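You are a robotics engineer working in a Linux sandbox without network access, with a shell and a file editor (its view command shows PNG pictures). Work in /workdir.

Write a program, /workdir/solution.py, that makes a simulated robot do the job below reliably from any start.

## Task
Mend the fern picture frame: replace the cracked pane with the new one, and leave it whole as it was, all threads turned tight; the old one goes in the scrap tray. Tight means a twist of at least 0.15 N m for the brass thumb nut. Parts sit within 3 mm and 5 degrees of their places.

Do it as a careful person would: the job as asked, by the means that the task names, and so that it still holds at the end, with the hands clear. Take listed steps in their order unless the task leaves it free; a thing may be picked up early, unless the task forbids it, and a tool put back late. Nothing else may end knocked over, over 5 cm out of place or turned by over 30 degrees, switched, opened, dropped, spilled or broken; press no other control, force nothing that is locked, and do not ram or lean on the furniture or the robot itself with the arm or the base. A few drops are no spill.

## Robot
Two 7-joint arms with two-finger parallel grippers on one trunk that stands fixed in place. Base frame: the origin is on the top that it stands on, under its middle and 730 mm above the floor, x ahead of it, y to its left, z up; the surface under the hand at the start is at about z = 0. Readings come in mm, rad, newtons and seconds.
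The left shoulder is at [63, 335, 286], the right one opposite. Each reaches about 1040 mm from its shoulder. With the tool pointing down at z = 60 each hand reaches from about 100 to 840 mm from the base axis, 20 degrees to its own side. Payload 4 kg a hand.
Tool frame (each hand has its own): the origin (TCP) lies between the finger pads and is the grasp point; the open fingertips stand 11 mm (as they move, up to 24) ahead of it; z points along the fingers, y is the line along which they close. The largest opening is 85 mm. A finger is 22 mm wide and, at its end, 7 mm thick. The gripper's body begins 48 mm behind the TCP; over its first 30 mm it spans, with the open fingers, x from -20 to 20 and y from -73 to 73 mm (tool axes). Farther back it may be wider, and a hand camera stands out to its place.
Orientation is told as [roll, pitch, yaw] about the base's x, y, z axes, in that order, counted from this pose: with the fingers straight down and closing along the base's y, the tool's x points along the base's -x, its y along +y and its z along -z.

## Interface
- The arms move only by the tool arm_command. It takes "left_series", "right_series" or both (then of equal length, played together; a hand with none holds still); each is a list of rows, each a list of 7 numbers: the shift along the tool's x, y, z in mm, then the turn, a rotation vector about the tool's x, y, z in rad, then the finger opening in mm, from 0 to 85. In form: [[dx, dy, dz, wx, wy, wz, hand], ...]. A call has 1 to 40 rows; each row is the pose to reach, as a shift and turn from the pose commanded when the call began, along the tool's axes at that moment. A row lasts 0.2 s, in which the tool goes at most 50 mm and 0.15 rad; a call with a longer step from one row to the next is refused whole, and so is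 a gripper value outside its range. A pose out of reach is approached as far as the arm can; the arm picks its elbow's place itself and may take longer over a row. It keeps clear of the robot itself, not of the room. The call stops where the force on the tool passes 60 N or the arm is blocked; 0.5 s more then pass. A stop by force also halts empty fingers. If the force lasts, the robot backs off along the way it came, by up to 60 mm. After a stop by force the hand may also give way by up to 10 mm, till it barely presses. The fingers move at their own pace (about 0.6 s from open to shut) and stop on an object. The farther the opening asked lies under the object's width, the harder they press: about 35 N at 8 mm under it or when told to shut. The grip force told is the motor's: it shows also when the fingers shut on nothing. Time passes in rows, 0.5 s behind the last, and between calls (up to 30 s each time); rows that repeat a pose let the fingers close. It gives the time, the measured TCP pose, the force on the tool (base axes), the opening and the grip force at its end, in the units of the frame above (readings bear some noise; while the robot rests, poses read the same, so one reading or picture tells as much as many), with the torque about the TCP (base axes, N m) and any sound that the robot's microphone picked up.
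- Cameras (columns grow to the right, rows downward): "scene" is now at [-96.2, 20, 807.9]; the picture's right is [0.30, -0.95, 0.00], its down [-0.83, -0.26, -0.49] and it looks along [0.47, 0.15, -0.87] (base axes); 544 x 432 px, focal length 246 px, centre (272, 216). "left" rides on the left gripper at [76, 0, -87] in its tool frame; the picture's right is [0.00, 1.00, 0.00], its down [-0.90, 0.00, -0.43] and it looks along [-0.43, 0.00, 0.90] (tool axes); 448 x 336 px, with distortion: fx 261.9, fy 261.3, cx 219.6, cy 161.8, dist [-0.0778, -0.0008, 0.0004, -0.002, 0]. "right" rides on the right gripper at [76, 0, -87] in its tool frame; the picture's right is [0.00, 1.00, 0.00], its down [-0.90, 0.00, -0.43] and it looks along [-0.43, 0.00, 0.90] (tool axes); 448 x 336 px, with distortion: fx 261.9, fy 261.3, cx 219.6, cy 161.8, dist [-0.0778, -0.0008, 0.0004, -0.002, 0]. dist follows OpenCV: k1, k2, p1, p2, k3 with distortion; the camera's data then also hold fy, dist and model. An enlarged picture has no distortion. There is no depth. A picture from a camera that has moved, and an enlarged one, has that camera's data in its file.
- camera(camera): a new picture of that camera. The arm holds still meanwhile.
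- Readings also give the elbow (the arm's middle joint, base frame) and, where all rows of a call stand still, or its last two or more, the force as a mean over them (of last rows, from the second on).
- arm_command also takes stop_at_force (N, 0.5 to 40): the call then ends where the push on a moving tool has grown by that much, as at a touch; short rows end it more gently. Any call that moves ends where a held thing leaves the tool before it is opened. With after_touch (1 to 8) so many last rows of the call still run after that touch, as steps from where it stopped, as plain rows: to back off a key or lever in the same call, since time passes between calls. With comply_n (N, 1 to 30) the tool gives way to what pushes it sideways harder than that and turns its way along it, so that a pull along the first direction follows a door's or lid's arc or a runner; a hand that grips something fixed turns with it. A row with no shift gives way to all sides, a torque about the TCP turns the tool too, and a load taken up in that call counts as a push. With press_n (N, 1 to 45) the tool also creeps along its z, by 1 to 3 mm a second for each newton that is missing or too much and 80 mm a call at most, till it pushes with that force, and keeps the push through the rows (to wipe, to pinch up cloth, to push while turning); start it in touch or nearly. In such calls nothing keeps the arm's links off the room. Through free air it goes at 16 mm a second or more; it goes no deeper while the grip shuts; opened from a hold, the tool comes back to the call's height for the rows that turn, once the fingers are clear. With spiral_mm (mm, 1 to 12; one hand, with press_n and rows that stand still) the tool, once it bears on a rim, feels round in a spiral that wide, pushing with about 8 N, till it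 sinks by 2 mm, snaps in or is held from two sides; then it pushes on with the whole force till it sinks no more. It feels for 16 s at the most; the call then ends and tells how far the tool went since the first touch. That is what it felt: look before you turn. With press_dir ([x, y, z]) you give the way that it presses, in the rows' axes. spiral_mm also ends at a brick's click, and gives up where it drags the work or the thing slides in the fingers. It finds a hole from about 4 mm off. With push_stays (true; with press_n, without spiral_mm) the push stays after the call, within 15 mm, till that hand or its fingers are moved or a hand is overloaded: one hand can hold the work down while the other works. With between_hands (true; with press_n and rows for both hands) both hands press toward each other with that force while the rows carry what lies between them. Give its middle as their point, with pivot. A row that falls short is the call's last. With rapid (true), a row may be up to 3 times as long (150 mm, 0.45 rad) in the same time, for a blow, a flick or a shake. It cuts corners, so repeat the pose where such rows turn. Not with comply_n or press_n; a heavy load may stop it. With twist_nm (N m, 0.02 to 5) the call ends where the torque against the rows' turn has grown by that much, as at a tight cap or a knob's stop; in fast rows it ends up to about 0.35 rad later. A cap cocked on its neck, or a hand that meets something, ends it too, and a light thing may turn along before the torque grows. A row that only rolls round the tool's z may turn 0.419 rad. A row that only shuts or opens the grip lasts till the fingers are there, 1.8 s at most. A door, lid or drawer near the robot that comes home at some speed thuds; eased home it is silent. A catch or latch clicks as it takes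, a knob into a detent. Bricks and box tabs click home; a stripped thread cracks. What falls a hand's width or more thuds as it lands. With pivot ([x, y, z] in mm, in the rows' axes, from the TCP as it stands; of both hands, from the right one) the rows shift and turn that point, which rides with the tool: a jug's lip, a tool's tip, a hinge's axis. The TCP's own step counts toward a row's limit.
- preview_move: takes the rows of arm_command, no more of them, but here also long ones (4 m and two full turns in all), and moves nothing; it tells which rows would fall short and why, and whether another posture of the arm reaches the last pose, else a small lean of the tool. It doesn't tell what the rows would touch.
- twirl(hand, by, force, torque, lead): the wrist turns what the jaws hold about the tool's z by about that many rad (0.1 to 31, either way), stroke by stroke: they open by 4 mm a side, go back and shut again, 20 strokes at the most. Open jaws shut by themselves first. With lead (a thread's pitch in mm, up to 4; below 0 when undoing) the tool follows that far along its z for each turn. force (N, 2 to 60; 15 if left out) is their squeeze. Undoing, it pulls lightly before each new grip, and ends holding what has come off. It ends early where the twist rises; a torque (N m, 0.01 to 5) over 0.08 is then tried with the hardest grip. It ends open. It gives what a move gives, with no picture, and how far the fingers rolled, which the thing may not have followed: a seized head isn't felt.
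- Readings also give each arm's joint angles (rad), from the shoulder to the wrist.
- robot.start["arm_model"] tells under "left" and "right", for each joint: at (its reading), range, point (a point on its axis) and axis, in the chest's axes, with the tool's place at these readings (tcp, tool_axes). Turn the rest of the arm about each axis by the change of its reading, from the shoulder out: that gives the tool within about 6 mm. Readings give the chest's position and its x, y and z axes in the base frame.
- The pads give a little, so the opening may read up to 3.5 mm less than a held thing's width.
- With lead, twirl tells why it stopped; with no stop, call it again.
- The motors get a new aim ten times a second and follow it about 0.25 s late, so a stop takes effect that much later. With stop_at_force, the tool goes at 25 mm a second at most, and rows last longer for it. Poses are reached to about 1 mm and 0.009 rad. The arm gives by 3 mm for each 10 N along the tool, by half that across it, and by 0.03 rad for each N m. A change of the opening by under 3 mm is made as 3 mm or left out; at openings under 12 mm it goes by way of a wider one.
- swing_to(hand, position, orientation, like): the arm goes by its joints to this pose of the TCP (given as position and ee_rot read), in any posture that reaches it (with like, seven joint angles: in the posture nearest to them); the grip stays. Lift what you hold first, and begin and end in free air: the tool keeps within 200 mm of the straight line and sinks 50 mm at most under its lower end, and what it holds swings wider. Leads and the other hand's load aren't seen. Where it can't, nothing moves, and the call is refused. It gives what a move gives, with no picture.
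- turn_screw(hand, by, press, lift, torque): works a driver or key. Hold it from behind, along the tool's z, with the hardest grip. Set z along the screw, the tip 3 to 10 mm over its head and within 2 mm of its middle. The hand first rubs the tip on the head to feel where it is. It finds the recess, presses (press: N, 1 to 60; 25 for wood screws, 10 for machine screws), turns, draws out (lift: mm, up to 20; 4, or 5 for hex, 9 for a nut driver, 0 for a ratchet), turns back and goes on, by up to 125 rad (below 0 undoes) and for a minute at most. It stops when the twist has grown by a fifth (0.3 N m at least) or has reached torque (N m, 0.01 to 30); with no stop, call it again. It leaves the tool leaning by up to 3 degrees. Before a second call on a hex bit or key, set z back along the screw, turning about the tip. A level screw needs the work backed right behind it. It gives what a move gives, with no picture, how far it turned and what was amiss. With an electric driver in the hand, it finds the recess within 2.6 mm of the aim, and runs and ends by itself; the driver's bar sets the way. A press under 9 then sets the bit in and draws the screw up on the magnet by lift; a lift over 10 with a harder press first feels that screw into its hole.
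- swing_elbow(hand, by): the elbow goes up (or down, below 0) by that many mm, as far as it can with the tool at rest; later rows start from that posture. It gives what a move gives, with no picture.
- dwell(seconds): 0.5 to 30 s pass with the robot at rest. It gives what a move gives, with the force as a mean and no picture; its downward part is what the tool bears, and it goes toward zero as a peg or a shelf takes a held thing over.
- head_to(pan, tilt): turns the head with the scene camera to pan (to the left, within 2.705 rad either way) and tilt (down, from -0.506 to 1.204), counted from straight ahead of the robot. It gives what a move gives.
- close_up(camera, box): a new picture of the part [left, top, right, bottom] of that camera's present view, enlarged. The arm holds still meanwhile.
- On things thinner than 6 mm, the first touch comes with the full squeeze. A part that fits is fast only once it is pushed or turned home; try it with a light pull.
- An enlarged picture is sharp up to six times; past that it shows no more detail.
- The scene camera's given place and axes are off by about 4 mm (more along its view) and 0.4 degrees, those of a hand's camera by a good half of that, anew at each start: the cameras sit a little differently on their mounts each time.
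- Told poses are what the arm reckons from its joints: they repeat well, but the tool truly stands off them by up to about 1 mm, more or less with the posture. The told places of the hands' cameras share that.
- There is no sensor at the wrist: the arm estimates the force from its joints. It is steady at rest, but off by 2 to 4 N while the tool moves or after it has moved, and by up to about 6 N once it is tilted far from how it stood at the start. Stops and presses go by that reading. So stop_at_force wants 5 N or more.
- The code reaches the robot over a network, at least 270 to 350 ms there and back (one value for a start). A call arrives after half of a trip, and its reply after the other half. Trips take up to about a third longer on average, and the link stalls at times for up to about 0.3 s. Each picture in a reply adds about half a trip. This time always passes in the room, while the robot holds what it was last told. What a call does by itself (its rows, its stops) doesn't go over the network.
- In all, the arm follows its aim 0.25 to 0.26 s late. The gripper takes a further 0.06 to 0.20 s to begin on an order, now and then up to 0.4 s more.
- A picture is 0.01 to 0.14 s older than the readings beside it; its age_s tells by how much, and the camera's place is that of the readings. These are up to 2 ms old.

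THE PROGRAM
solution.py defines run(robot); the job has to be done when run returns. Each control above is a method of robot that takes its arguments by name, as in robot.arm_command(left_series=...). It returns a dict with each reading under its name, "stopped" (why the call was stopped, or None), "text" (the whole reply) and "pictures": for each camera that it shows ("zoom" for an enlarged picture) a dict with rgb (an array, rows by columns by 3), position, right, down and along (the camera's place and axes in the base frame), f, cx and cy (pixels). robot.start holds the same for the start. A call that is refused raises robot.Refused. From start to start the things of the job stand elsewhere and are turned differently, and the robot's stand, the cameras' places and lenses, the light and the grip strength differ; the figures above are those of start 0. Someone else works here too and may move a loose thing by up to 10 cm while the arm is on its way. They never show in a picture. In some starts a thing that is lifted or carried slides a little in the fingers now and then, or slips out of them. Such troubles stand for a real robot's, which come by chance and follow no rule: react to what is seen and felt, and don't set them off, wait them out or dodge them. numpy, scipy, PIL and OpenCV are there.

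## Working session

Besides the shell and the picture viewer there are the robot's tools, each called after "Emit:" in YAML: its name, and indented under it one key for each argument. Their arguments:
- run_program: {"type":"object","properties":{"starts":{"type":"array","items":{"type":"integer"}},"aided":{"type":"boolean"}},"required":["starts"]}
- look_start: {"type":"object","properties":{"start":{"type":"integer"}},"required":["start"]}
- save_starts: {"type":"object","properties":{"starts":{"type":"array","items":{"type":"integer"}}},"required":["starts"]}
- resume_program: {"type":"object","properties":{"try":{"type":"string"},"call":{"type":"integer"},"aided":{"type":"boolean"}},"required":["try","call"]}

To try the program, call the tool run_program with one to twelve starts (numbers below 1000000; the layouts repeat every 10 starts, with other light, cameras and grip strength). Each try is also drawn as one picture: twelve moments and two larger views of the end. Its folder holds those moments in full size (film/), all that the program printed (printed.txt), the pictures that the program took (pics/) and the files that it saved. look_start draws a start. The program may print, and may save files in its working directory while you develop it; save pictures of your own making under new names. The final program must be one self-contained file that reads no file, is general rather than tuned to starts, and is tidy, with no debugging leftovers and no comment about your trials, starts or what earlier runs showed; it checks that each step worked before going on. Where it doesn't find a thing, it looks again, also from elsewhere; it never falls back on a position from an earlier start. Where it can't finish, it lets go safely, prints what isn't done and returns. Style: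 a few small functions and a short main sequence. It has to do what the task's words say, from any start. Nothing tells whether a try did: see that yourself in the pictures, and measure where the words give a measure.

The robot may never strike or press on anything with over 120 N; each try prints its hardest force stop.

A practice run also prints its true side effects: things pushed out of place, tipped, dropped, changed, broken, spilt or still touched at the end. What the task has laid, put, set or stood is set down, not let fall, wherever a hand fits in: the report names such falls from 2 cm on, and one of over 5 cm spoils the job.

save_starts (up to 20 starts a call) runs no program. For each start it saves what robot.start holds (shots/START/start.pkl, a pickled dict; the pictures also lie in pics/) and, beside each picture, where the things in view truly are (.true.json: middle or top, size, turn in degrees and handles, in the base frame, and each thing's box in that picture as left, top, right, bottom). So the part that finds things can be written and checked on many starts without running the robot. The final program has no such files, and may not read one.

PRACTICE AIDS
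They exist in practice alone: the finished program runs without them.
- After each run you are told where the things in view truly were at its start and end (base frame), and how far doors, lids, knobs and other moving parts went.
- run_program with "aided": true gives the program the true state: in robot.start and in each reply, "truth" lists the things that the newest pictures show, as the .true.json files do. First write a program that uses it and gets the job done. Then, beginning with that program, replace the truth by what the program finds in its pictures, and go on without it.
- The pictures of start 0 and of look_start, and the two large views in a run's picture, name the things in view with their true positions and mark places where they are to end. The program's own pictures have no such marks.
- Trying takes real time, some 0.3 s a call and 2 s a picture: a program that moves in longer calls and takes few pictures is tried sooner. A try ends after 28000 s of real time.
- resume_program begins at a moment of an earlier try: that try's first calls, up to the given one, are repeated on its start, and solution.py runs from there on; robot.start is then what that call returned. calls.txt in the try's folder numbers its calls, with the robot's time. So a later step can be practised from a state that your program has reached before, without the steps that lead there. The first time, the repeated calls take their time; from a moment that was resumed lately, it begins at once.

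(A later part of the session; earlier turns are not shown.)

```bash
cd /workdir && cat src/c_arm.py src/d_plan.py
```

```text
# ---------------------------------------------------------------- the arms

class Arm:
    """One arm with its hand camera. Keeps the commanded pose, since rows count from it."""
    CLEAR = 160  # at this height the fingers pass over every thing of the job

    def __init__(self, robot, name, resting_place):
        self.robot, self.name, self.side = robot, name, 1 if name == "left" else -1
        self.reply = robot.start
        self.shoulder = np.array([60, 330 * self.side, 286])
        self.rest = self.facing(np.array(resting_place))
        self.aim, self.opening = self.pose, 85
        self.lens, self.lens_pose, self.lens_error = robot.start["pictures"][name], self.pose, np.zeros(3)

    def read(self, reading):
        return np.array(self.reply[f"{self.name}_{reading}"], float)

    @property
    def pose(self):
        pose = shift(*self.read("position"))
        pose[:3, :3] = Rotation.from_euler("xyz", self.read("ee_rot")).as_matrix()
        return pose @ turn("y", np.pi)

    @property
    def loaded(self):
        return self.read("finger_force") > 10 and self.read("grip_width") > 1.5

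    @property
    def resting(self):
        return self.aim is self.rest

    def above(self, point, z, twist=0.0):
        """Fingers down over a point, the wrist twisted that far from the middle of its range."""
        x, y = point[:2] - self.shoulder[:2]
        return flat(*point[:2], np.arctan2(y, x) + twist, z) @ DOWN

    def twist(self, pose):
        return -yaw_of(inv(self.above(pose[:3, 3], 0)) @ pose)

    def viewing(self, point, distance, twist=0.0):
        """The pose for looking down on a point from a distance, as upright as the arm reaches."""
        for lean in np.arange(0, 0.7, 0.05):
            pose = (self.above(point, point[2]) @ turn("y", lean) @ turn("z", -twist)
                    @ shift(max(0.3 * distance - 40, 0), 0, -distance))
            if self.posture(pose)[3] > 0.45:
                break
        return pose

    def posture(self, pose, flipped=False):
        """Joint angles that reach a pose with the elbow up and the wrist bent one way or the other."""
        upper, fore, hand = 421, 314, 310
        wrist = carry(pose, (0, 0, -hand)) - self.shoulder
        heading = np.arctan2(wrist[1], wrist[0])
        elbow = np.arccos(np.clip((wrist @ wrist - upper ** 2 - fore ** 2) / (2 * upper * fore), -1, 1))
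        lean = np.arctan2(norm(wrist[:2]), wrist[2]) - np.arctan2(fore * np.sin(elbow), upper + fore * np.cos(elbow))
        rest = turn("y", -lean - elbow) @ turn("z", -heading) @ pose
        way = -1 if flipped else 1
        return np.array([-self.side * heading, lean, 0, elbow,
                         self.side * np.arctan2(way * rest[1, 2], way * rest[0, 2]),
                         way * np.arccos(np.clip(rest[2, 2], -1, 1)),
                         self.side * np.arctan2(-way * rest[2, 1], way * rest[2, 0])])

    def slack(self, pose, flipped=False):
        """How far the arm stays from the trunk, and its joints (at the hand's length) from their limits."""
        q = np.abs(self.posture(pose, flipped))
        links = np.linspace(self.shoulder, carry(pose, (0, 0, -310)), 12)
        return min(norm(links[:, :2], axis=1).min() - 90,
                   300 * min(2.5 - q[3], q[3] - 0.4, 2.9 - q[4], 2.0 - q[5], q[5] - 0.2, 2.8 - q[6]))

    def swing(self, target, flipped=False):
        angles = Rotation.from_matrix((target @ turn("y", np.pi))[:3, :3]).as_euler("xyz")
        self.reply = self.robot.swing_to(hand=self.name, position=target[:3, 3].tolist(),
                                         orientation=angles.tolist(), like=self.posture(target, flipped).tolist())
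        self.aim = self.pose if self.reply["stopped"] else target

    def play(self, rows, **guards):
        """Run rows as they are; tells whether they ran without a stop."""
        rows = np.array(rows, float)
        self.reply = self.robot.arm_command(**{f"{self.name}_series": rows.tolist()}, **guards)
        self.aim, self.opening = self.aim @ from_step(rows[-1, :6]), rows[-1, 6]
        ran = not self.reply["stopped"] and "out of reach" not in self.reply["text"]
        if not ran or "press_n" in guards:
            self.aim = self.pose
        return ran

    def follow(self, poses, openings, **guards):
        """Pass through poses, one a row."""
        rows = list(zip(poses, np.broadcast_to(openings, len(poses))))
        return all(self.play([[*as_step(inv(self.aim) @ pose), opening] for pose, opening in rows[k:k + 40]], **guards)
                   for k in range(0, len(rows), 40))

    def move(self, *targets, opening=None, stride=40, **guards):
        """Go straight from pose to pose, stride mm a row."""
        poses = [self.aim]
        for target in targets:
            step = as_step(inv(poses[-1]) @ target)
            poses += line(poses[-1], target, int(0.999 + max(norm(step[:3]), 300 * norm(step[3:])) / stride))
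        return self.follow(poses[1:] or poses, self.opening if opening is None else opening, **guards)

    def travel(self, target, **how):
        """Go over the things to a pose with the fingers down, the wrist turning within its range."""
        start, end = (at_height(pose, max(pose[2, 3], self.CLEAR)) for pose in (self.aim, target))
        middle = (start + end)[:3, 3] / 2
        halfway = self.above(middle, middle[2], (self.twist(start) + self.twist(end)) / 2)
        around = [halfway] if abs(self.twist(end) - self.twist(start)) > 1.5 else []
        low = self.aim[2, 3] < self.CLEAR - 1
        if (low and not self.move(start, stride=20)) or not self.move(*around, end, target, **how):
            raise Unfinished(f"the {self.name} arm did not get through")

    def facing(self, point):
        """The resting pose, swung round toward a point as far as the trunk leaves room."""
        heading = self.side * max(self.side * yaw_of(self.above(point, 0)), -0.9)
        return flat(*self.shoulder[:2], heading, 400) @ shift(340) @ DOWN

    def stand_by(self):
        if not self.resting:
            self.travel(self.facing(self.aim[:3, 3]))
            self.swing(self.rest)

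    def come_out(self, point):
        if self.resting:
            self.swing(self.facing(point))

    def settle(self, target, tolerance=0.4):
        """Aim past a pose by as much as the arm falls short of it."""
        for _ in range(4):
            miss = (target - self.pose)[:3, 3]
            if norm(miss) < tolerance:
                break
            self.move(shift(*0.8 * miss) @ self.aim)

    def rise(self, by, **how):
        return self.move(raised(self.aim, by), **how)

    def grip(self, opening):
        """Drive the fingers; tells where they stopped."""
        self.move(self.aim, opening=opening)
        return self.read("grip_width")

    def look(self, points=None):
        """A picture without distortion, enlarged as far as it still holds these points."""
        seen_as = None if points is None else carry(self.lens_pose @ inv(self.pose), points)
        picture = close_up(self.robot, self.name, self.lens, seen_as)
        picture["position"] = picture["position"] - self.pose[:3, :3] @ self.lens_error
        return picture


def close_up(robot, camera, whole, points):
    size = np.array(whole["rgb"].shape[1::-1])
    pixels = np.clip([(0, 0), size] if points is None else project(whole, points), 0, size)
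    half = size * max(*np.ptp(pixels, axis=0) / size, 1 / 6) / 2
    middle = np.clip((pixels.min(0) + pixels.max(0)) / 2, half, size - half)
    box = np.r_[middle - half, middle + half].round().astype(int).tolist()
    return robot.close_up(camera=camera, box=box)["pictures"]["zoom"]


# ---------------------------------------------------------------- planning

# Balls (x, y, z, radius, in the tool's frame) that cover the hand and wrist.
HAND = np.array([(0, s * y, z, r) for s in (1, -1) for y, z, r in ((24, 8, 13), (42, -30, 17), (50, -76, 19))]
                + [(0, 0, -100, 42), (0, 0, -150, 40), (0, 0, -200, 40), (0, 0, -250, 42), (0, 0, -310, 54),
                   (-38, 0, -112, 22), (70, 0, -102, 26), (50, 22, -168, 32), (50, -22, -168, 32)], float)
COLUMNS = np.array([(60, 330, 64), (60, -330, 64), (0, 0, 60)], float)  # the robot's own: x, y, radius
BORDER = np.vstack([outline(105, 80, 0, 0)[::6, :3], corners(105, 80)])  # of the frame and of its rim
ROOM = 14       # the clearance that is wanted everywhere
NEAR = 120      # the distance for a close look
NUT_GRIP = 27   # the tool's height over the foot of a nut that it holds
STROKE = 4.1    # how far the wrist turns a nut in one go

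# How a pane is tilted up from each place, or let down on it: the line that it hinges on (x, z),
# then in degrees the open hand's lean, the pane's least and its greatest tilt.
Scoop = namedtuple("Scoop", "hinge z lean low high")
AT_BLOCK = Scoop(70, BLOCK_TOP, 36, -1, 22)
AT_FRAME = Scoop(88, PANE_SEAT, 14, -1, 6.5)
AT_TRAY = Scoop(105, 4, 50, 8, 50)


def box_distance(points, pose, size):
    beyond = np.abs(carry(inv(on_mat(pose)), points)) - size
    return norm(np.maximum(beyond, 0), axis=-1) + np.minimum(beyond.max(-1), 0)


class Bench:
    """The robot, and where the job's things lie. Whatever else hides the mat counts as a tall obstacle."""
    CELL = 4
    FLOOR = grid((-100, 660), (-600, 900), 0, CELL)

    def __init__(self, robot):
        self.robot = robot
        self.arms = self.left, self.right = Arm(robot, "left", (60, 680)), Arm(robot, "right", (380, -300))
        self.things = {}
        self.free = np.zeros(self.FLOOR.shape[:2], bool)
        self.to_obstacle = np.zeros(self.free.shape)

    def chart(self, picture):
        """Add the mat that a picture shows, and what the known things hide of it."""
        free = ndimage.binary_opening(materials(colours(picture, self.FLOOR))["mat"]).astype(np.uint8)
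        eye = picture["position"]
        for name, pose in self.things.items():
            half_x, half_y, height = SIZES[name.split()[0]]
            box = carry(on_mat(pose), np.vstack([corners(half_x + 12, half_y + 12, z) for z in (0, height)]))
            shadow = eye + (box - eye) * eye[2] / (eye[2] - box[:, 2:])
            cells = ((shadow - self.FLOOR[0, 0])[:, 1::-1] / self.CELL).round().astype(np.int32)
            cv2.fillConvexPoly(free, cv2.convexHull(cells), 1)
        self.free |= free > 0
        blocked = ndimage.binary_opening(~self.free, iterations=2)
        self.to_obstacle = self.CELL * ndimage.distance_transform_edt(~blocked)

    def room(self, points, radius=0.0, **changed):
        """The least clearance of balls at these points. Changed things lie elsewhere, or with None nowhere."""
        cells = ((points - self.FLOOR[0, 0])[:, :2] / self.CELL).T
        gaps = [ndimage.map_coordinates(self.to_obstacle, cells, order=1),
                (norm(points[:, None, :2] - COLUMNS[:, :2], axis=-1) - COLUMNS[:, 2]).min(1)]
        gaps += [box_distance(points, pose, SIZES[name.split()[0]])
                 for name, pose in {**self.things, **changed}.items() if pose is not None]
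        return np.min(np.array(gaps) - radius)

    def ease(self, arm, poses, flipped=False, **changed):
        """The least clearance or joint slack of an arm over these poses."""
        balls = np.vstack([carry(pose, HAND[:, :3]) for pose in poses])
        return min(self.room(balls, np.tile(HAND[:, 3], len(poses)), **changed),
                   *(arm.slack(pose, flipped) for pose in poses))


def best(options):
    return max(options, key=lambda option: option[0])


def studs_of(frame):
    return {f"stud {k}": frame @ shift(*stud) for k, stud in enumerate(STUDS)}


def nut_arm(bench, point):
    """The arm that turns a nut at this point most easily: (ease, arm)."""
    twists = np.linspace(-STROKE, STROKE, 7) / 2
    return best((bench.ease(arm, [arm.above(point, 108, twist) for twist in twists], frame=None), arm)
                for arm in bench.arms)


def from_right(pose):
    """The same thing's pose on the mat, with x pointing to the robot's left."""
    return flat(*pose[:2, 3], yaw_of(pose) % np.pi)


def bed_in(tray):
    """Where the old pane is to lie, with x pointing to the robot's right."""
    return from_right(tray) @ turn("z", np.pi) @ shift(12)


def tilted(place, scoop, degrees):
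    return place @ shift(scoop.hinge, 0, scoop.z) @ turn("y", np.radians(degrees)) @ shift(-scoop.hinge)


def scoop_path(place, scoop, grip, count=8):
    """Tool poses from beside a pane, by way of one finger under its edge, to holding it tilted."""
    poses = []
    for rest in np.linspace(1, 0, count):
        edge = tilted(place, scoop, scoop.high + rest * (scoop.low - scoop.high)) @ shift(-105)
        poses.append(edge @ turn("y", np.radians(rest * (scoop.lean - scoop.low))) @ shift(105, 0, 28 * rest)
                     @ grip @ shift(z=5 * rest ** 2))
    beside = shift(*-20 * place[:3, 0]) @ poses[0]
    return [beside @ shift(z=-22), beside, *poses]


def turned_over(grip):
    """The same grip, for the pane upside down."""
    return shift(z=4) @ turn("x", np.pi) @ grip


def edge_grips():
    """The tool's poses, in a pane's frame, that pinch its short edge; the squarest first."""
    for slant, along, camera in product((0, 10, -10, 20, -20, 30, -30), (0, 15, -15), (1, -1)):
        yield (shift(-80, along, 2) @ turn("z", np.radians(slant)) @ shift(-24)
               @ turn("y", np.pi / 2) @ turn("z", camera * np.pi / 2))


def way_to_tray(frame, tray, grip):
    """Tool poses that swing the old pane down under the hand, and on till it leans in the tray."""
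    return [raised(tilted(frame, AT_FRAME, AT_FRAME.high), 150) @ grip,
            *(raised(tilted(bed_in(tray), AT_TRAY, tilt), z) @ turned_over(grip) for tilt, z in ((90, 135), (70, 60)))]


def way_to_frame(frame, pane, grip):
    return [raised(tilted(pane, AT_BLOCK, AT_BLOCK.high), 65) @ grip,
            raised(tilted(frame, AT_FRAME, AT_BLOCK.high), 60) @ grip]


def pane_grip(bench, frame, old, enough):
    """A grip and wrist posture with enough room to take the old pane to the tray or to fetch the new one."""
    arm, tray, pane, frame = bench.right, bench.things["tray"], from_right(bench.things["pane"]), from_right(frame)
    bare = dict(frame=None, tray=None, pane=None, base=frame, **studs_of(frame))
    for grip, flipped in product(edge_grips(), (False, True)):
        if bench.ease(arm, scoop_path(frame, AT_FRAME, grip, 2), flipped, frame=None, tray=None) < enough:
            continue
        if old:
            way, end = way_to_tray(frame, tray, grip), scoop_path(bed_in(tray), AT_TRAY, turned_over(grip), 3)
        else:
            way, end = way_to_frame(frame, pane, grip), scoop_path(pane, AT_BLOCK, grip, 3)
        if (bench.ease(arm, end, flipped, **bare) >= enough
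                and all(arm.slack(pose, flipped) >= enough for pose in way + line(*way[:2], 6))):
            return grip, flipped
    return None


def can_work(bench, frame, enough):
    """Whether the frame can slide to this pose and be mended there."""
    return (bench.room(carry(frame, BORDER), frame=None) >= enough
            and all(nut_arm(bench, point)[0] >= enough for point in carry(frame, STUDS))
            and all(pane_grip(bench, frame, old, enough) for old in (True, False)))


def work_place(bench):
    """The nearest pose of the frame at which the hands have room for every step."""
    frame = bench.things["frame"]
    changes = sorted(product(range(-150, 151, 15), range(-150, 151, 15), range(-40, 41, 10)),
                     key=lambda change: norm(np.multiply(change, (1, 1, 1.5))))
    for enough, (x, y, degrees) in product((ROOM, ROOM / 2, 0), changes):
        pose = shift(x, y) @ frame @ turn("z", np.radians(degrees))
        if can_work(bench, pose, enough):
            return pose
    raise Unfinished("there is no room to work on the frame")


def bar_grip(bench, start, end, **changed):
    """The easiest hold on a bar to take the rim from one pose to another: (ease, arm, grip)."""
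    options = []
    for arm, (x, y), yaw in product(bench.arms[::-1], ((0, 66), (0, -66), (91, 0), (-91, 0)), (0, np.pi)):
        grip = flat(x, y, yaw + (np.pi / 2 if x else 0), 26) @ DOWN
        way = [at_height(pose @ grip, arm.CLEAR) for pose in line(start, end, 4)]
        ease = min(bench.ease(arm, [start @ grip, *way], frame=None, rim=None),
                   bench.ease(arm, [end @ grip], frame=None, rim=None, **changed))
        options.append((min(ease, ROOM if x else 2 * ROOM), arm, grip))
    return best(options)


def spots_around(point, step):
    spots = grid((60, 600), (-500, 800), 0, step).reshape(-1, 3)
    return spots[np.argsort(norm(spots - point, axis=1))]


def rim_place(bench):
    """The nearest pose on the free mat to which a hand can take the rim."""
    frame = bench.things["frame"]
    for enough, spot, turned in product((ROOM, 5), spots_around(frame[:3, 3], 15), sorted(range(-5, 7), key=abs)):
        place = flat(*spot[:2], yaw_of(frame) + turned * np.pi / 12)
        if (bench.room(carry(place, BORDER), rim=None) >= enough
                and all(bench.room(carry(raised(pose, 130), BORDER)) >= enough for pose in line(frame, place, 4))
                and bar_grip(bench, raised(frame, RIM_SEAT), place, glass=frame, **studs_of(frame))[0] >= enough):
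            return place
    raise Unfinished("there is no room to lay the rim down")


def nut_hold(bench, arm, point, **changed):
    """The easiest pose in which this arm holds a nut on the mat: (ease, pose)."""
    return best((min(bench.ease(arm, [arm.above(point, z, twist) for z in (NUT_GRIP, arm.CLEAR)], **changed), 2 * ROOM),
                 arm.above(point, NUT_GRIP, twist)) for twist in (0, 0.8, -0.8, 1.6, -1.6, 2.4, -2.4))


def nut_place(bench, arm, near):
    """The nearest point on the free mat at which this arm can stand a nut."""
    for enough, point in product((ROOM, 5), spots_around(near, 10)):
        if bench.room(point[None], 26) >= enough and nut_hold(bench, arm, point)[0] >= enough:
            return point
    raise Unfinished("there is no room to stand a nut")
```

```bash
cd /workdir && cat src/e_find.py src/f_steps.py
```

```text
# ---------------------------------------------------------------- finding things

# What a thing is known by: a rectangle or ring of a material (height, outer and inner half size),
# and edges that lie at some height.
Look = namedtuple("Look", "patch edges z")
LOOKS = {"frame": Look(("oak", 80, (105, 80), (76, 51)), RIM_EDGES, RIM_SEAT),
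         "base": Look(("paper", 42, (98, 73)), PAPER_EDGES, 0),
         "rim": Look(("oak", 9, (105, 80), (76, 51)), RIM_EDGES, 0),
         "pane": Look(("felt", BLOCK_TOP, (70, 45)), PANE_EDGES, BLOCK_TOP),
         "tray": Look(("grey", 15, (135, 110)), TRAY_EDGES, 0)}


def recognise(picture, name, expected):
    """A thing's pose in a picture, where it is expected or elsewhere; None if it doesn't show."""
    patch, edges, z = LOOKS[name]
    share, pose = fit(picture, edges, expected)
    if share < 0.85:
        share, pose = best([(share, pose), fit(picture, edges, raised(spot(picture, *patch)[1], z))])
    if share < 0.6:
        return None
    return on_mat(pose) @ turn("z", 0 if pose[:3, 0] @ expected[:3, 0] > 0 else np.pi)


def overview(bench, *names):
    """Rough poses of things, from the head with both arms aside."""
    for arm in bench.arms:
        arm.stand_by()
    for pan, tilt in ((0.25, 1.15), (0.6, 1.0), (-0.1, 1.0)):
        bench.robot.head_to(pan=pan, tilt=tilt)
        picture = bench.robot.camera(camera="scene")["pictures"]["scene"]
        found = {name: spot(picture, *LOOKS[name].patch) for name in names}
        if all(score > 0.5 for score, _ in found.values()):
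            bench.things.update({name: pose for name, (_, pose) in found.items()})
            return picture
    raise Unfinished(f"can't find all of these: {', '.join(names)}")


def view(bench, arm, point, distance, twist=0.0, shown=None):
    """Bring an open hand over a point, with the other arm aside, and take a picture."""
    (bench.left if arm is bench.right else bench.right).stand_by()
    arm.come_out(point)
    arm.travel(arm.viewing(point, distance, twist), opening=None if arm.loaded else 85)
    return arm.look(shown)


def find(bench, arm, name, point=(0, 0, 0), distance=220, twist=0.0):
    """A thing's pose, seen from over one of its points. Follows the thing if it has been moved."""
    half_x, half_y, _ = SIZES[name]
    for _ in range(5):
        expected = raised(bench.things[name], LOOKS[name].z)
        shown = carry(expected, corners(half_x + 20, half_y + 20, 10))
        pose = recognise(view(bench, arm, carry(expected, point), distance, twist, shown), name, expected)
        if pose is None:
            overview(bench, name)
            continue
        bench.things[name] = pose
        if apart(pose, expected) < 25:
            return pose
    raise Unfinished(f"can't make out the {name}")


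def calibrate(bench, arm):
    """Learn how far the hand camera sits off its told place, from two opposite views of the rim."""
    rim = raised(find(bench, arm, "frame"), RIM_SEAT)
    slopes, seen = [], []
    for twist in (np.pi / 2, -np.pi / 2):
        _, pose = fit(view(bench, arm, rim[:3, 3], NEAR, twist), RIM_EDGES, rim)
        slopes.append(np.hstack([arm.pose[:3, :3], np.eye(3, 2)]))
        seen.append(pose[:3, 3] - rim[:3, 3])
    arm.lens_error = np.linalg.lstsq(np.vstack(slopes), np.hstack(seen), rcond=None)[0][:3]


def survey(bench):
    """Find the frame, the new pane and the tray, and chart the free mat."""
    for arm in bench.arms:
        arm.swing(arm.rest)
    picture = overview(bench, "frame", "pane", "tray")
    rough = bench.things["frame"]
    find(bench, bench.left, "pane")
    from_left = bench.left.look()
    find(bench, bench.right, "tray", distance=290)
    calibrate(bench, bench.right)
    picture["position"] = picture["position"] + (bench.things["frame"] - rough)[:3, 3]
    bench.chart(picture)
    bench.chart(from_left)


# ---------------------------------------------------------------- the rim

def grip_bar(bench, arm, name, grip):
    """Take hold of the rim, on the frame or on the mat; tells the thing's pose."""
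    twist = arm.twist(bench.things[name] @ grip)
    pose = find(bench, arm, name, grip[:3, 3] * (0.6, 0.6, 0), NEAR, twist)
    hold = raised(pose, LOOKS[name].z) @ grip
    arm.move(raised(hold, 30), opening=44)
    if not arm.move(hold, stride=5, stop_at_force=12) or abs(arm.grip(18) - 28) > 4:
        raise Unfinished("the rim was not gripped")
    return pose


def slide_frame(bench, goal):
    """Slide the frame over the mat; tells where it stood."""
    _, arm, grip = bar_grip(bench, raised(bench.things["frame"], RIM_SEAT), raised(goal, RIM_SEAT))
    start = grip_bar(bench, arm, "frame", grip)
    arm.move(*(raised(pose, RIM_SEAT) @ grip for pose in line(start, goal, 4)), stride=7)
    arm.settle(arm.aim, 2.0)
    arm.grip(44)
    bench.things["frame"] = goal
    find(bench, arm, "frame", grip[:3, 3] * (0.6, 0.6, 0), NEAR, arm.twist(arm.aim))
    return start


def lift_off_rim(bench):
    frame, place = bench.things["frame"], bench.things["rim"]
    _, arm, grip = bar_grip(bench, raised(frame, RIM_SEAT), place, glass=frame, **studs_of(frame))
    grip_bar(bench, arm, "frame", grip)
    arm.rise(30, stride=4, stop_at_force=15)
    arm.look()
    arm.travel(raised(place, 15) @ grip, stride=20)
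    arm.move(place @ grip, stride=4)
    arm.grip(44)
    find(bench, arm, "rim", grip[:3, 3] * (0.6, 0.6, 0), NEAR, arm.twist(arm.aim))


# ---------------------------------------------------------------- the nuts

def roll_rows(start, end, z_start, z_end, opening):
    return [[0, 0, z, 0, 0, roll, opening] for z, roll in np.linspace((z_start, start), (z_end, end), 11)]


def unscrew(arm):
    """Turn a nut stroke by stroke, with a light pull after each, till it comes off."""
    lead = STROKE / (2 * np.pi)
    for _ in range(20):
        pull = [0, 0, -lead - 4, 0, 0, -STROKE, 14]
        arm.play(roll_rows(0, -STROKE, 0, -lead, 14) + [pull] * 3)
        if 3.3 * (arm.aim - arm.pose)[2, 3] - arm.read("ft_force")[2] < 8:
            return arm.rise(20, stride=4, stop_at_force=8)
        arm.play([[0, 0, 4, 0, 0, 0, 14]] + roll_rows(0, STROKE, 4, 4, 32))
    return False


def take_off_nut(bench, k):
    _, arm = nut_arm(bench, carry(bench.things["frame"], STUDS[k]))
    point = carry(find(bench, arm, "frame", STUDS[k], NEAR, -STROKE / 2), STUDS[k])
    hold = arm.above(point, NUT_SEAT + NUT_GRIP, -STROKE / 2)
    arm.move(raised(hold, 25), opening=36)
    if not (arm.move(hold, stride=5, stop_at_force=12) and unscrew(arm)):
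        raise Unfinished("a nut does not come off")
    place = nut_place(bench, arm, point)
    hold = nut_hold(bench, arm, place)[1]
    arm.travel(raised(hold, 12), stride=30)
    arm.move(hold, stride=4)
    arm.grip(36)
    bench.things[f"nut {k}"] = shift(*place)
    arm.rise(NEAR - NUT_GRIP)
    arm.look(place + corners(30, 30))


# ---------------------------------------------------------------- the panes

SCOOP_OPENINGS = np.linspace(60, 14, 8)


def choose_pane_grip(bench, old):
    for enough in (ROOM, 9, 4, 0, -5):
        choice = pane_grip(bench, bench.things["frame"], old, enough)
        if choice:
            return choice
    raise Unfinished("there is no room to grip the pane")


def scoop_up(arm, path, flipped):
    """Slip a finger under a pane's edge, tilt the pane up on it and pinch it."""
    arm.move(at_height(arm.aim, 300))
    arm.swing(at_height(path[0], 300), flipped)
    arm.move(raised(path[0], 40), opening=60)
    arm.look()
    arm.move(*path[:3], stride=5, stop_at_force=15)
    arm.follow(path[2:], SCOOP_OPENINGS)
    return arm.grip(0)


def let_down(arm, path):
    """Open the fingers, lower the pane's edge on the lower one and draw that out."""
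    arm.grip(SCOOP_OPENINGS[-1])
    arm.follow(path[:1:-1], SCOOP_OPENINGS[::-1])
    arm.move(*path[1::-1], stride=4)
    arm.move(at_height(path[0], 300))


def scrap_old_pane(bench):
    arm = bench.right
    bench.left.stand_by()
    tray = find(bench, arm, "tray", distance=290)
    frame = from_right(bench.things["frame"])
    view(bench, arm, carry(frame, (0, 0, 70)), 220, shown=carry(frame, corners(120, 95, 70)))
    grip, flipped = choose_pane_grip(bench, True)
    scoop_up(arm, scoop_path(frame, AT_FRAME, grip), flipped)
    arm.rise(45, stride=3, stop_at_force=15)
    path = scoop_path(bed_in(tray), AT_TRAY, turned_over(grip))
    arm.move(*way_to_tray(frame, tray, grip), raised(path[-1], 15), stride=20)
    arm.move(path[-1], stride=3)
    let_down(arm, path)
    arm.swing(arm.rest)
    find(bench, arm, "tray", distance=290)


def fetch_new_pane(bench):
    arm = bench.right
    pane, frame = from_right(find(bench, bench.left, "pane")), from_right(bench.things["frame"])
    bench.left.stand_by()
    grip, flipped = choose_pane_grip(bench, False)
    scoop_up(arm, scoop_path(pane, AT_BLOCK, grip), flipped)
    arm.move(*way_to_frame(frame, pane, grip), raised(tilted(frame, AT_FRAME, AT_FRAME.high), 40) @ grip, stride=15)
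    return grip


def lower_on_studs(arm, watcher, edges, grip, seat):
    """Line a held plate's holes up with the studs by sight and let it down. Tells the grip as seen, or None."""
    def seen():
        expected = arm.pose @ inv(grip)
        share, pose = fit(watcher.look(carry(expected, corners(120, 95))), edges, expected, 8, range(6))
        return pose if share > 0.4 else expected

    for _ in range(4):
        for _ in range(2):
            grip = inv(seen()) @ arm.pose
            arm.move(raised(seat, 30) @ grip, stride=5)
            arm.settle(arm.aim)
        hover = arm.aim
        if (arm.rise(-17, stride=2, stop_at_force=10) and tilt_between(seen(), seat) < 1.5
                and (arm.rise(-13, stride=2, stop_at_force=10) or (arm.pose - seat @ grip)[2, 3] < 1.5)):
            return grip
        arm.move(hover, stride=3)
    return None


def fit_new_pane(bench):
    grip = fetch_new_pane(bench)
    frame, watcher = from_right(bench.things["frame"]), bench.left
    watcher.come_out(frame[:3, 3])
    watcher.travel(min((frame @ turn("z", yaw) @ shift(10, 0, 325) @ DOWN for yaw in (0, np.pi)),
                       key=lambda pose: abs(watcher.twist(pose))))
    frame = bench.things["frame"] = recognise(watcher.look(carry(frame, corners(120, 95, 42))), "base", bench.things["frame"])
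    frame = from_right(frame)
    grip = lower_on_studs(bench.right, watcher, PANE_EDGES, grip, tilted(frame, AT_FRAME, AT_FRAME.high))
    if grip is None:
        raise Unfinished("the new pane does not go on the studs")
    watcher.stand_by()
    let_down(bench.right, scoop_path(frame, AT_FRAME, grip))
    bench.right.swing(bench.right.rest)


def fit_rim(bench):
    frame = bench.things["frame"]
    _, arm, grip = bar_grip(bench, raised(frame, RIM_SEAT), bench.things["rim"], glass=frame, **studs_of(frame))
    picture = view(bench, arm, carry(frame, (0, 0, 60)), NEAR + 30, arm.twist(frame @ grip))
    frame = bench.things["frame"] = recognise(picture, "base", frame)
    fit(picture, PANE_EDGES, raised(frame, PANE_SEAT), 8, range(6))
    grip_bar(bench, arm, "rim", grip)
    arm.travel(raised(frame, RIM_SEAT + 35) @ grip, stride=20)
    if lower_on_studs(arm, arm, RIM_EDGES, grip, raised(frame, RIM_SEAT)) is None:
        raise Unfinished("the rim does not go on the studs")
    arm.grip(44)
    del bench.things["rim"]


def fetch_nut(bench, arm, k):
    point = bench.things.pop(f"nut {k}")[:3, 3]
    twist = arm.twist(nut_hold(bench, arm, point)[1])
    point = nuts_seen(view(bench, arm, point, NEAR, twist, point + corners(30, 30)), point, 30)[0]
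    hold = arm.above(point, NUT_GRIP, twist)
    arm.move(raised(hold, 20), opening=36)
    arm.move(hold, stride=5, stop_at_force=12)
    arm.settle(hold)
    arm.grip(14)


def start_nut(bench, arm, k):
    point = carry(find(bench, arm, "frame", STUDS[k], NEAR, STROKE / 2), STUDS[k])
    arm.move(arm.above(point, STUD_TIP + NUT_GRIP + 5, STROKE / 2))
    arm.settle(arm.aim)
    arm.rise(-8, stride=1.5)
```

```bash
cd /workdir && cat dev/build.py dev/dbg.py dev/m1.py dev/m2.py dev/tools.py dev/ed.py lg mc.py
```

```text
"""build.py main [statefile]: solution.py = src + debug + main"""
import sys,glob
s=''.join(open(f).read() for f in sorted(glob.glob('/workdir/src/*.py')))
if len(sys.argv)>1:
    s+=open('/workdir/dev/dbg.py').read()+'STATE = %r\n'%(open(sys.argv[2]).read() if len(sys.argv)>2 else '')+open(sys.argv[1]).read()
open('/workdir/solution.py','w').write(s); compile(s,'solution.py','exec')


# ======================================================== development only
import pickle, base64, zlib, warnings, time, traceback
np.set_printoptions(precision=2, suppress=True, linewidth=200)
LOG = []
def log(*a):
    open("log.txt", "a").write(" ".join(str(x) for x in a) + "\n")
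def P(T): return None if T is None else np.r_[T[:3, 3], np.degrees(Rotation.from_matrix(T[:3, :3]).as_euler("xyz"))]
class Spy:
    def __init__(s, robot, n=0): s.r, s.start, s.Refused, s.n, s.truth = robot, robot.start, robot.Refused, n, {}
    def __getattr__(s, name):
        def call(**k):
            s.n += 1
            try: r = getattr(s.r, name)(**k)
            except s.Refused as e: log(s.n, name, "REFUSED", e); raise
            h = k.get("hand") or ("left" if "left_series" in k else "right" if "right_series" in k else None)
            if h:
                extra = [l for l in r["text"].split("\n") if not l.startswith(("left_", "right_", "chest", "head", "time", "left joints allow", "right joints allow"))]
                log(s.n, name[:5], h[0], len(k.get(h + "_series", [])), *[f"{a}={b}" for a, b in k.items() if "series" not in a and a not in ("hand", "position", "orientation", "like")],
                    "t", r.get("time"), *[str(r[h + "_" + q]).replace(" ", "") for q in ("position", "ft_force", "torque", "grip_width", "finger_force")], np.round(r[h + "_joint angles"], 1), r["stopped"] or "", extra or "")
            else: log(s.n, name, k.get("camera", ""))
            s.last = r
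            return r
        return call
def traced(name):
    f = globals()[name]
    def g(*a, **k):
        r = f(*a, **k)
        show = lambda x: P(x) if isinstance(x, np.ndarray) and x.shape == (4, 4) else round(float(x), 2) if isinstance(x, float) else x.name if isinstance(x, Arm) else x
        log("   >", name, *[x for x in a if isinstance(x, str)], *(map(show, r) if isinstance(r, tuple) else [show(r)]))
        return r
    globals()[name] = g
_look = Arm.look
def look(s, *a):
    p = _look(s, *a); pickle.dump(p, open(f"p{s.robot.n}.pkl", "wb")); return p
Arm.look = look
def checkpoint(bench, tag):
    d = dict(n=bench.robot.n, bench={k: v for k, v in vars(bench).items() if k not in ("robot", "arms", "left", "right")},
             arms=[{k: v for k, v in vars(a).items() if k not in ("robot", "reply")} for a in bench.arms])
    d["bench"]["to_obstacle"] = bench.to_obstacle.round()
    for a in d["arms"]: a["lens"] = dict(a["lens"], rgb=a["lens"]["rgb"] * 0)
    open(f"state_{tag}.txt", "w").write(base64.b64encode(zlib.compress(pickle.dumps(d))).decode())
    log("=== checkpoint", tag, "after call", bench.robot.n)
def restore(robot):
    if not STATE: return Bench(Spy(robot))
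    d = pickle.loads(zlib.decompress(base64.b64decode(STATE)))
    bench = Bench.__new__(Bench); bench.robot = Spy(robot, d["n"]); vars(bench).update(d["bench"])
    bench.arms = bench.left, bench.right = Arm.__new__(Arm), Arm.__new__(Arm)
    for a, v in zip(bench.arms, d["arms"]): vars(a).update(v, robot=bench.robot, reply=robot.start)
    for a in bench.arms:
        if np.allclose(a.aim, a.rest, atol=.2): a.aim = a.rest
    return bench
def scene(bench, point, r=150):
    pic = bench.robot.camera(camera="scene")["pictures"]["scene"] if not hasattr(Spy, "pic") else Spy.pic
    Spy.pic = pic
    return close_up(bench.robot, "scene", pic, np.array(point, float) + corners(r, r))
for n in ("fit","spot","work_place","rim_place","choose_pane_grip","nut_place"): traced(n)
def run(robot):
    try: main(robot)
    except Exception as e: log(traceback.format_exc()); print(repr(e))
def main(robot):
    bench = restore(robot)
    survey(bench); log(bench.right.lens_error); checkpoint(bench,"survey")
    bench.home = slide_frame(bench, work_place(bench))
    calibrate(bench,bench.left); log(bench.left.lens_error)
    bench.things["rim"] = rim_place(bench); checkpoint(bench,"slid")
    for k in range(4):
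        take_off_nut(bench,k); checkpoint(bench,f"nut{k}")
    for k in range(4):
        p=carry(bench.things["frame"],STUDS[k]+(0,0,71)); arm=nut_arm(bench,p)[1]; view(bench,arm,p,NEAR); arm.look(p+corners(15,15,20))
    checkpoint(bench,"nuts")
    lift_off_rim(bench); checkpoint(bench,"rim")
    scrap_old_pane(bench); checkpoint(bench,"old")
    F=bench.things["frame"]; p=carry(F,(0,0,71)); box=carry(F,corners(120,95,90))
    view(bench,bench.left,p,220,shown=box); view(bench,bench.left,p,NEAR)
    bench.grip=fetch_new_pane(bench)
    view(bench,bench.left,p,220,shown=box)
    for q in carry(F,STUDS): bench.left.look(q+corners(30,30,100))
    bench.right.look(); scene(bench,p); checkpoint(bench,"hover")
for n in ("fit","spot","choose_pane_grip","nuts_seen"): traced(n)
def run(robot):
    try: main(robot)
    except Exception as e: log(traceback.format_exc()); print(repr(e))
def nut(bench,arm):
    log("   nut",[(t['centre'],t['yaw'],t['tilt']) for t in bench.robot.last.get('truth',[]) if t['name']=='brass thumb nut' and norm(np.array(t['centre'][:2])-arm.pose[:2,3])<30])
def scoop_up(arm, path, flipped):
    def tr():
        t=[t for t in arm.robot.last['truth'] if t['name']=='new pane']
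        if t: log('   pane',t[0]['centre'],t[0]['tilt'],carry(inv(arm.pose),t[0]['centre']))
    arm.move(at_height(arm.aim, 300))
    arm.swing(at_height(path[0], 300), flipped)
    arm.move(raised(path[0], 40), opening=60); arm.look()
    arm.move(*path[:3], stride=5, stop_at_force=15); tr()
    for p,o in zip(path[3:],SCOOP_OPENINGS[1:]): arm.follow([p],o); tr()
    arm.grip(0); tr()
def main(robot):
    bench = restore(robot)
    fit_new_pane(bench); checkpoint(bench,"new")
    fit_rim(bench); checkpoint(bench,"rim2")
    lead=STROKE/2/np.pi
    for k in range(2):
        _, arm = nut_arm(bench, carry(bench.things["frame"], STUDS[k]))
        fetch_nut(bench,arm,k); start_nut(bench,arm,k); nut(bench,arm)
        arm.play(roll_rows(0,STROKE,0,lead,14)); nut(bench,arm)
        low=arm.aim
        arm.rise(6); nut(bench,arm)
        if arm.read("ft_force")[2]>-4: return
        arm.move(raised(low,2))
        for i in range(8 if k==0 else 12):
            arm.play(roll_rows(0,arm.twist(arm.aim)-STROKE/2,0,0,32)); arm.grip(14)
            ok=arm.play(roll_rows(0,STROKE,0,lead,14),twist_nm=.3); nut(bench,arm)
            if not ok: break
        if k==0:
          for i in range(3):
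            arm.play(roll_rows(0,arm.twist(arm.aim)-STROKE/2,0,0,32)); arm.grip(14)
            if not arm.play([[0,0,lead*j/40,0,0,STROKE*j/40,14] for j in range(1,41)],twist_nm=.3): break
          nut(bench,arm)
        for j in range(5):
            arm.play([[0,0,0,0,0,.04,14]]*3); nut(bench,arm)
        arm.grip(36)
import json,glob,pickle,sys
exec(open('/workdir/dev/lib0.py').read())
def load(f):
    d=json.load(open(f[:-4]+'.json')); d={k:(np.array(v) if isinstance(v,list) else v) for k,v in d.items()}
    d['rgb']=cv2.imread(f)[...,::-1].copy(); return d
def ortho(pic,z,x0,x1,y0,y1,res,grid=0):
    X,Y=np.meshgrid(np.arange(x1,x0,-res),np.arange(y1,y0,-res),indexing='ij')
    uv=project(pic,np.stack([X,Y,X*0+z],-1)).astype(np.float32)
    im=cv2.remap(pic['rgb'],uv[...,0]-.5,uv[...,1]-.5,cv2.INTER_CUBIC)
    if grid:
        for x in range(int(np.ceil(x0/grid)*grid),int(x1),grid):
            r=int((x1-x)/res); im[r:r+1,::3]=(255,255,0); cv2.putText(im,str(x),(0,r),0,.4,(255,0,255))
        for y in range(int(np.ceil(y0/grid)*grid),int(y1),grid):
            c=int((y1-y)/res); im[::3,c:c+1]=(255,255,0); cv2.putText(im,str(y),(c,10),0,.4,(255,0,255))
    return im
def save(im,f='m.png'): cv2.imwrite('/workdir/'+f,np.ascontiguousarray(im[...,::-1]) if im.ndim==3 else im)
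def pics(run):
    """call number -> file"""
    n=[int(l.split()[0]) for l in open(run+'/log.txt') if l.split()[1:2]==['close_up']]
    F=sorted(glob.glob(run+'/pics/*zoom.png'),key=lambda f:int(f.split('/')[-1].split('_')[0]))
    return dict(zip(n,F[len(F)-len(n):]))
def state(run,tag):
    import zlib,base64; return pickle.loads(zlib.decompress(base64.b64decode(open(f'{run}/state_{tag}.txt').read())))
import os; os.path.exists('/workdir/m.png') and os.remove('/workdir/m.png')
def sub(p,*pairs):
    s=open(p).read()
    for a,b in pairs:
        assert a in s,(p,a); s=s.replace(a,b)
    open(p,'w').write(s)
def between(p,a,b,new):
    s=open(p).read(); i=s.index(a); j=s.index(b,i) if b else len(s)
    open(p,'w').write(s[:i]+new+s[j:])
#!/bin/bash
# lg run [from-pattern] [width]
sed -n "/${2:-.}/,\$p" runs/${1/_/_*}/log.txt | grep -v "^[0-9]* close_up\|^  File\|^    [a-z~ ]" | cut -c1-${3:-190}
# mc.py cols scale run:call,call ...
import sys,subprocess
exec(open('/workdir/dev/tools.py').read())
F=[]
for a in sys.argv[3:]:
    r,c=a.split(':'); p=pics(glob.glob('runs/'+r.replace('_','_*'))[0]); F+=[p[int(k)] for k in c.split(',')]
subprocess.run(['python','mont.py',*sys.argv[1:3],*F])
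```

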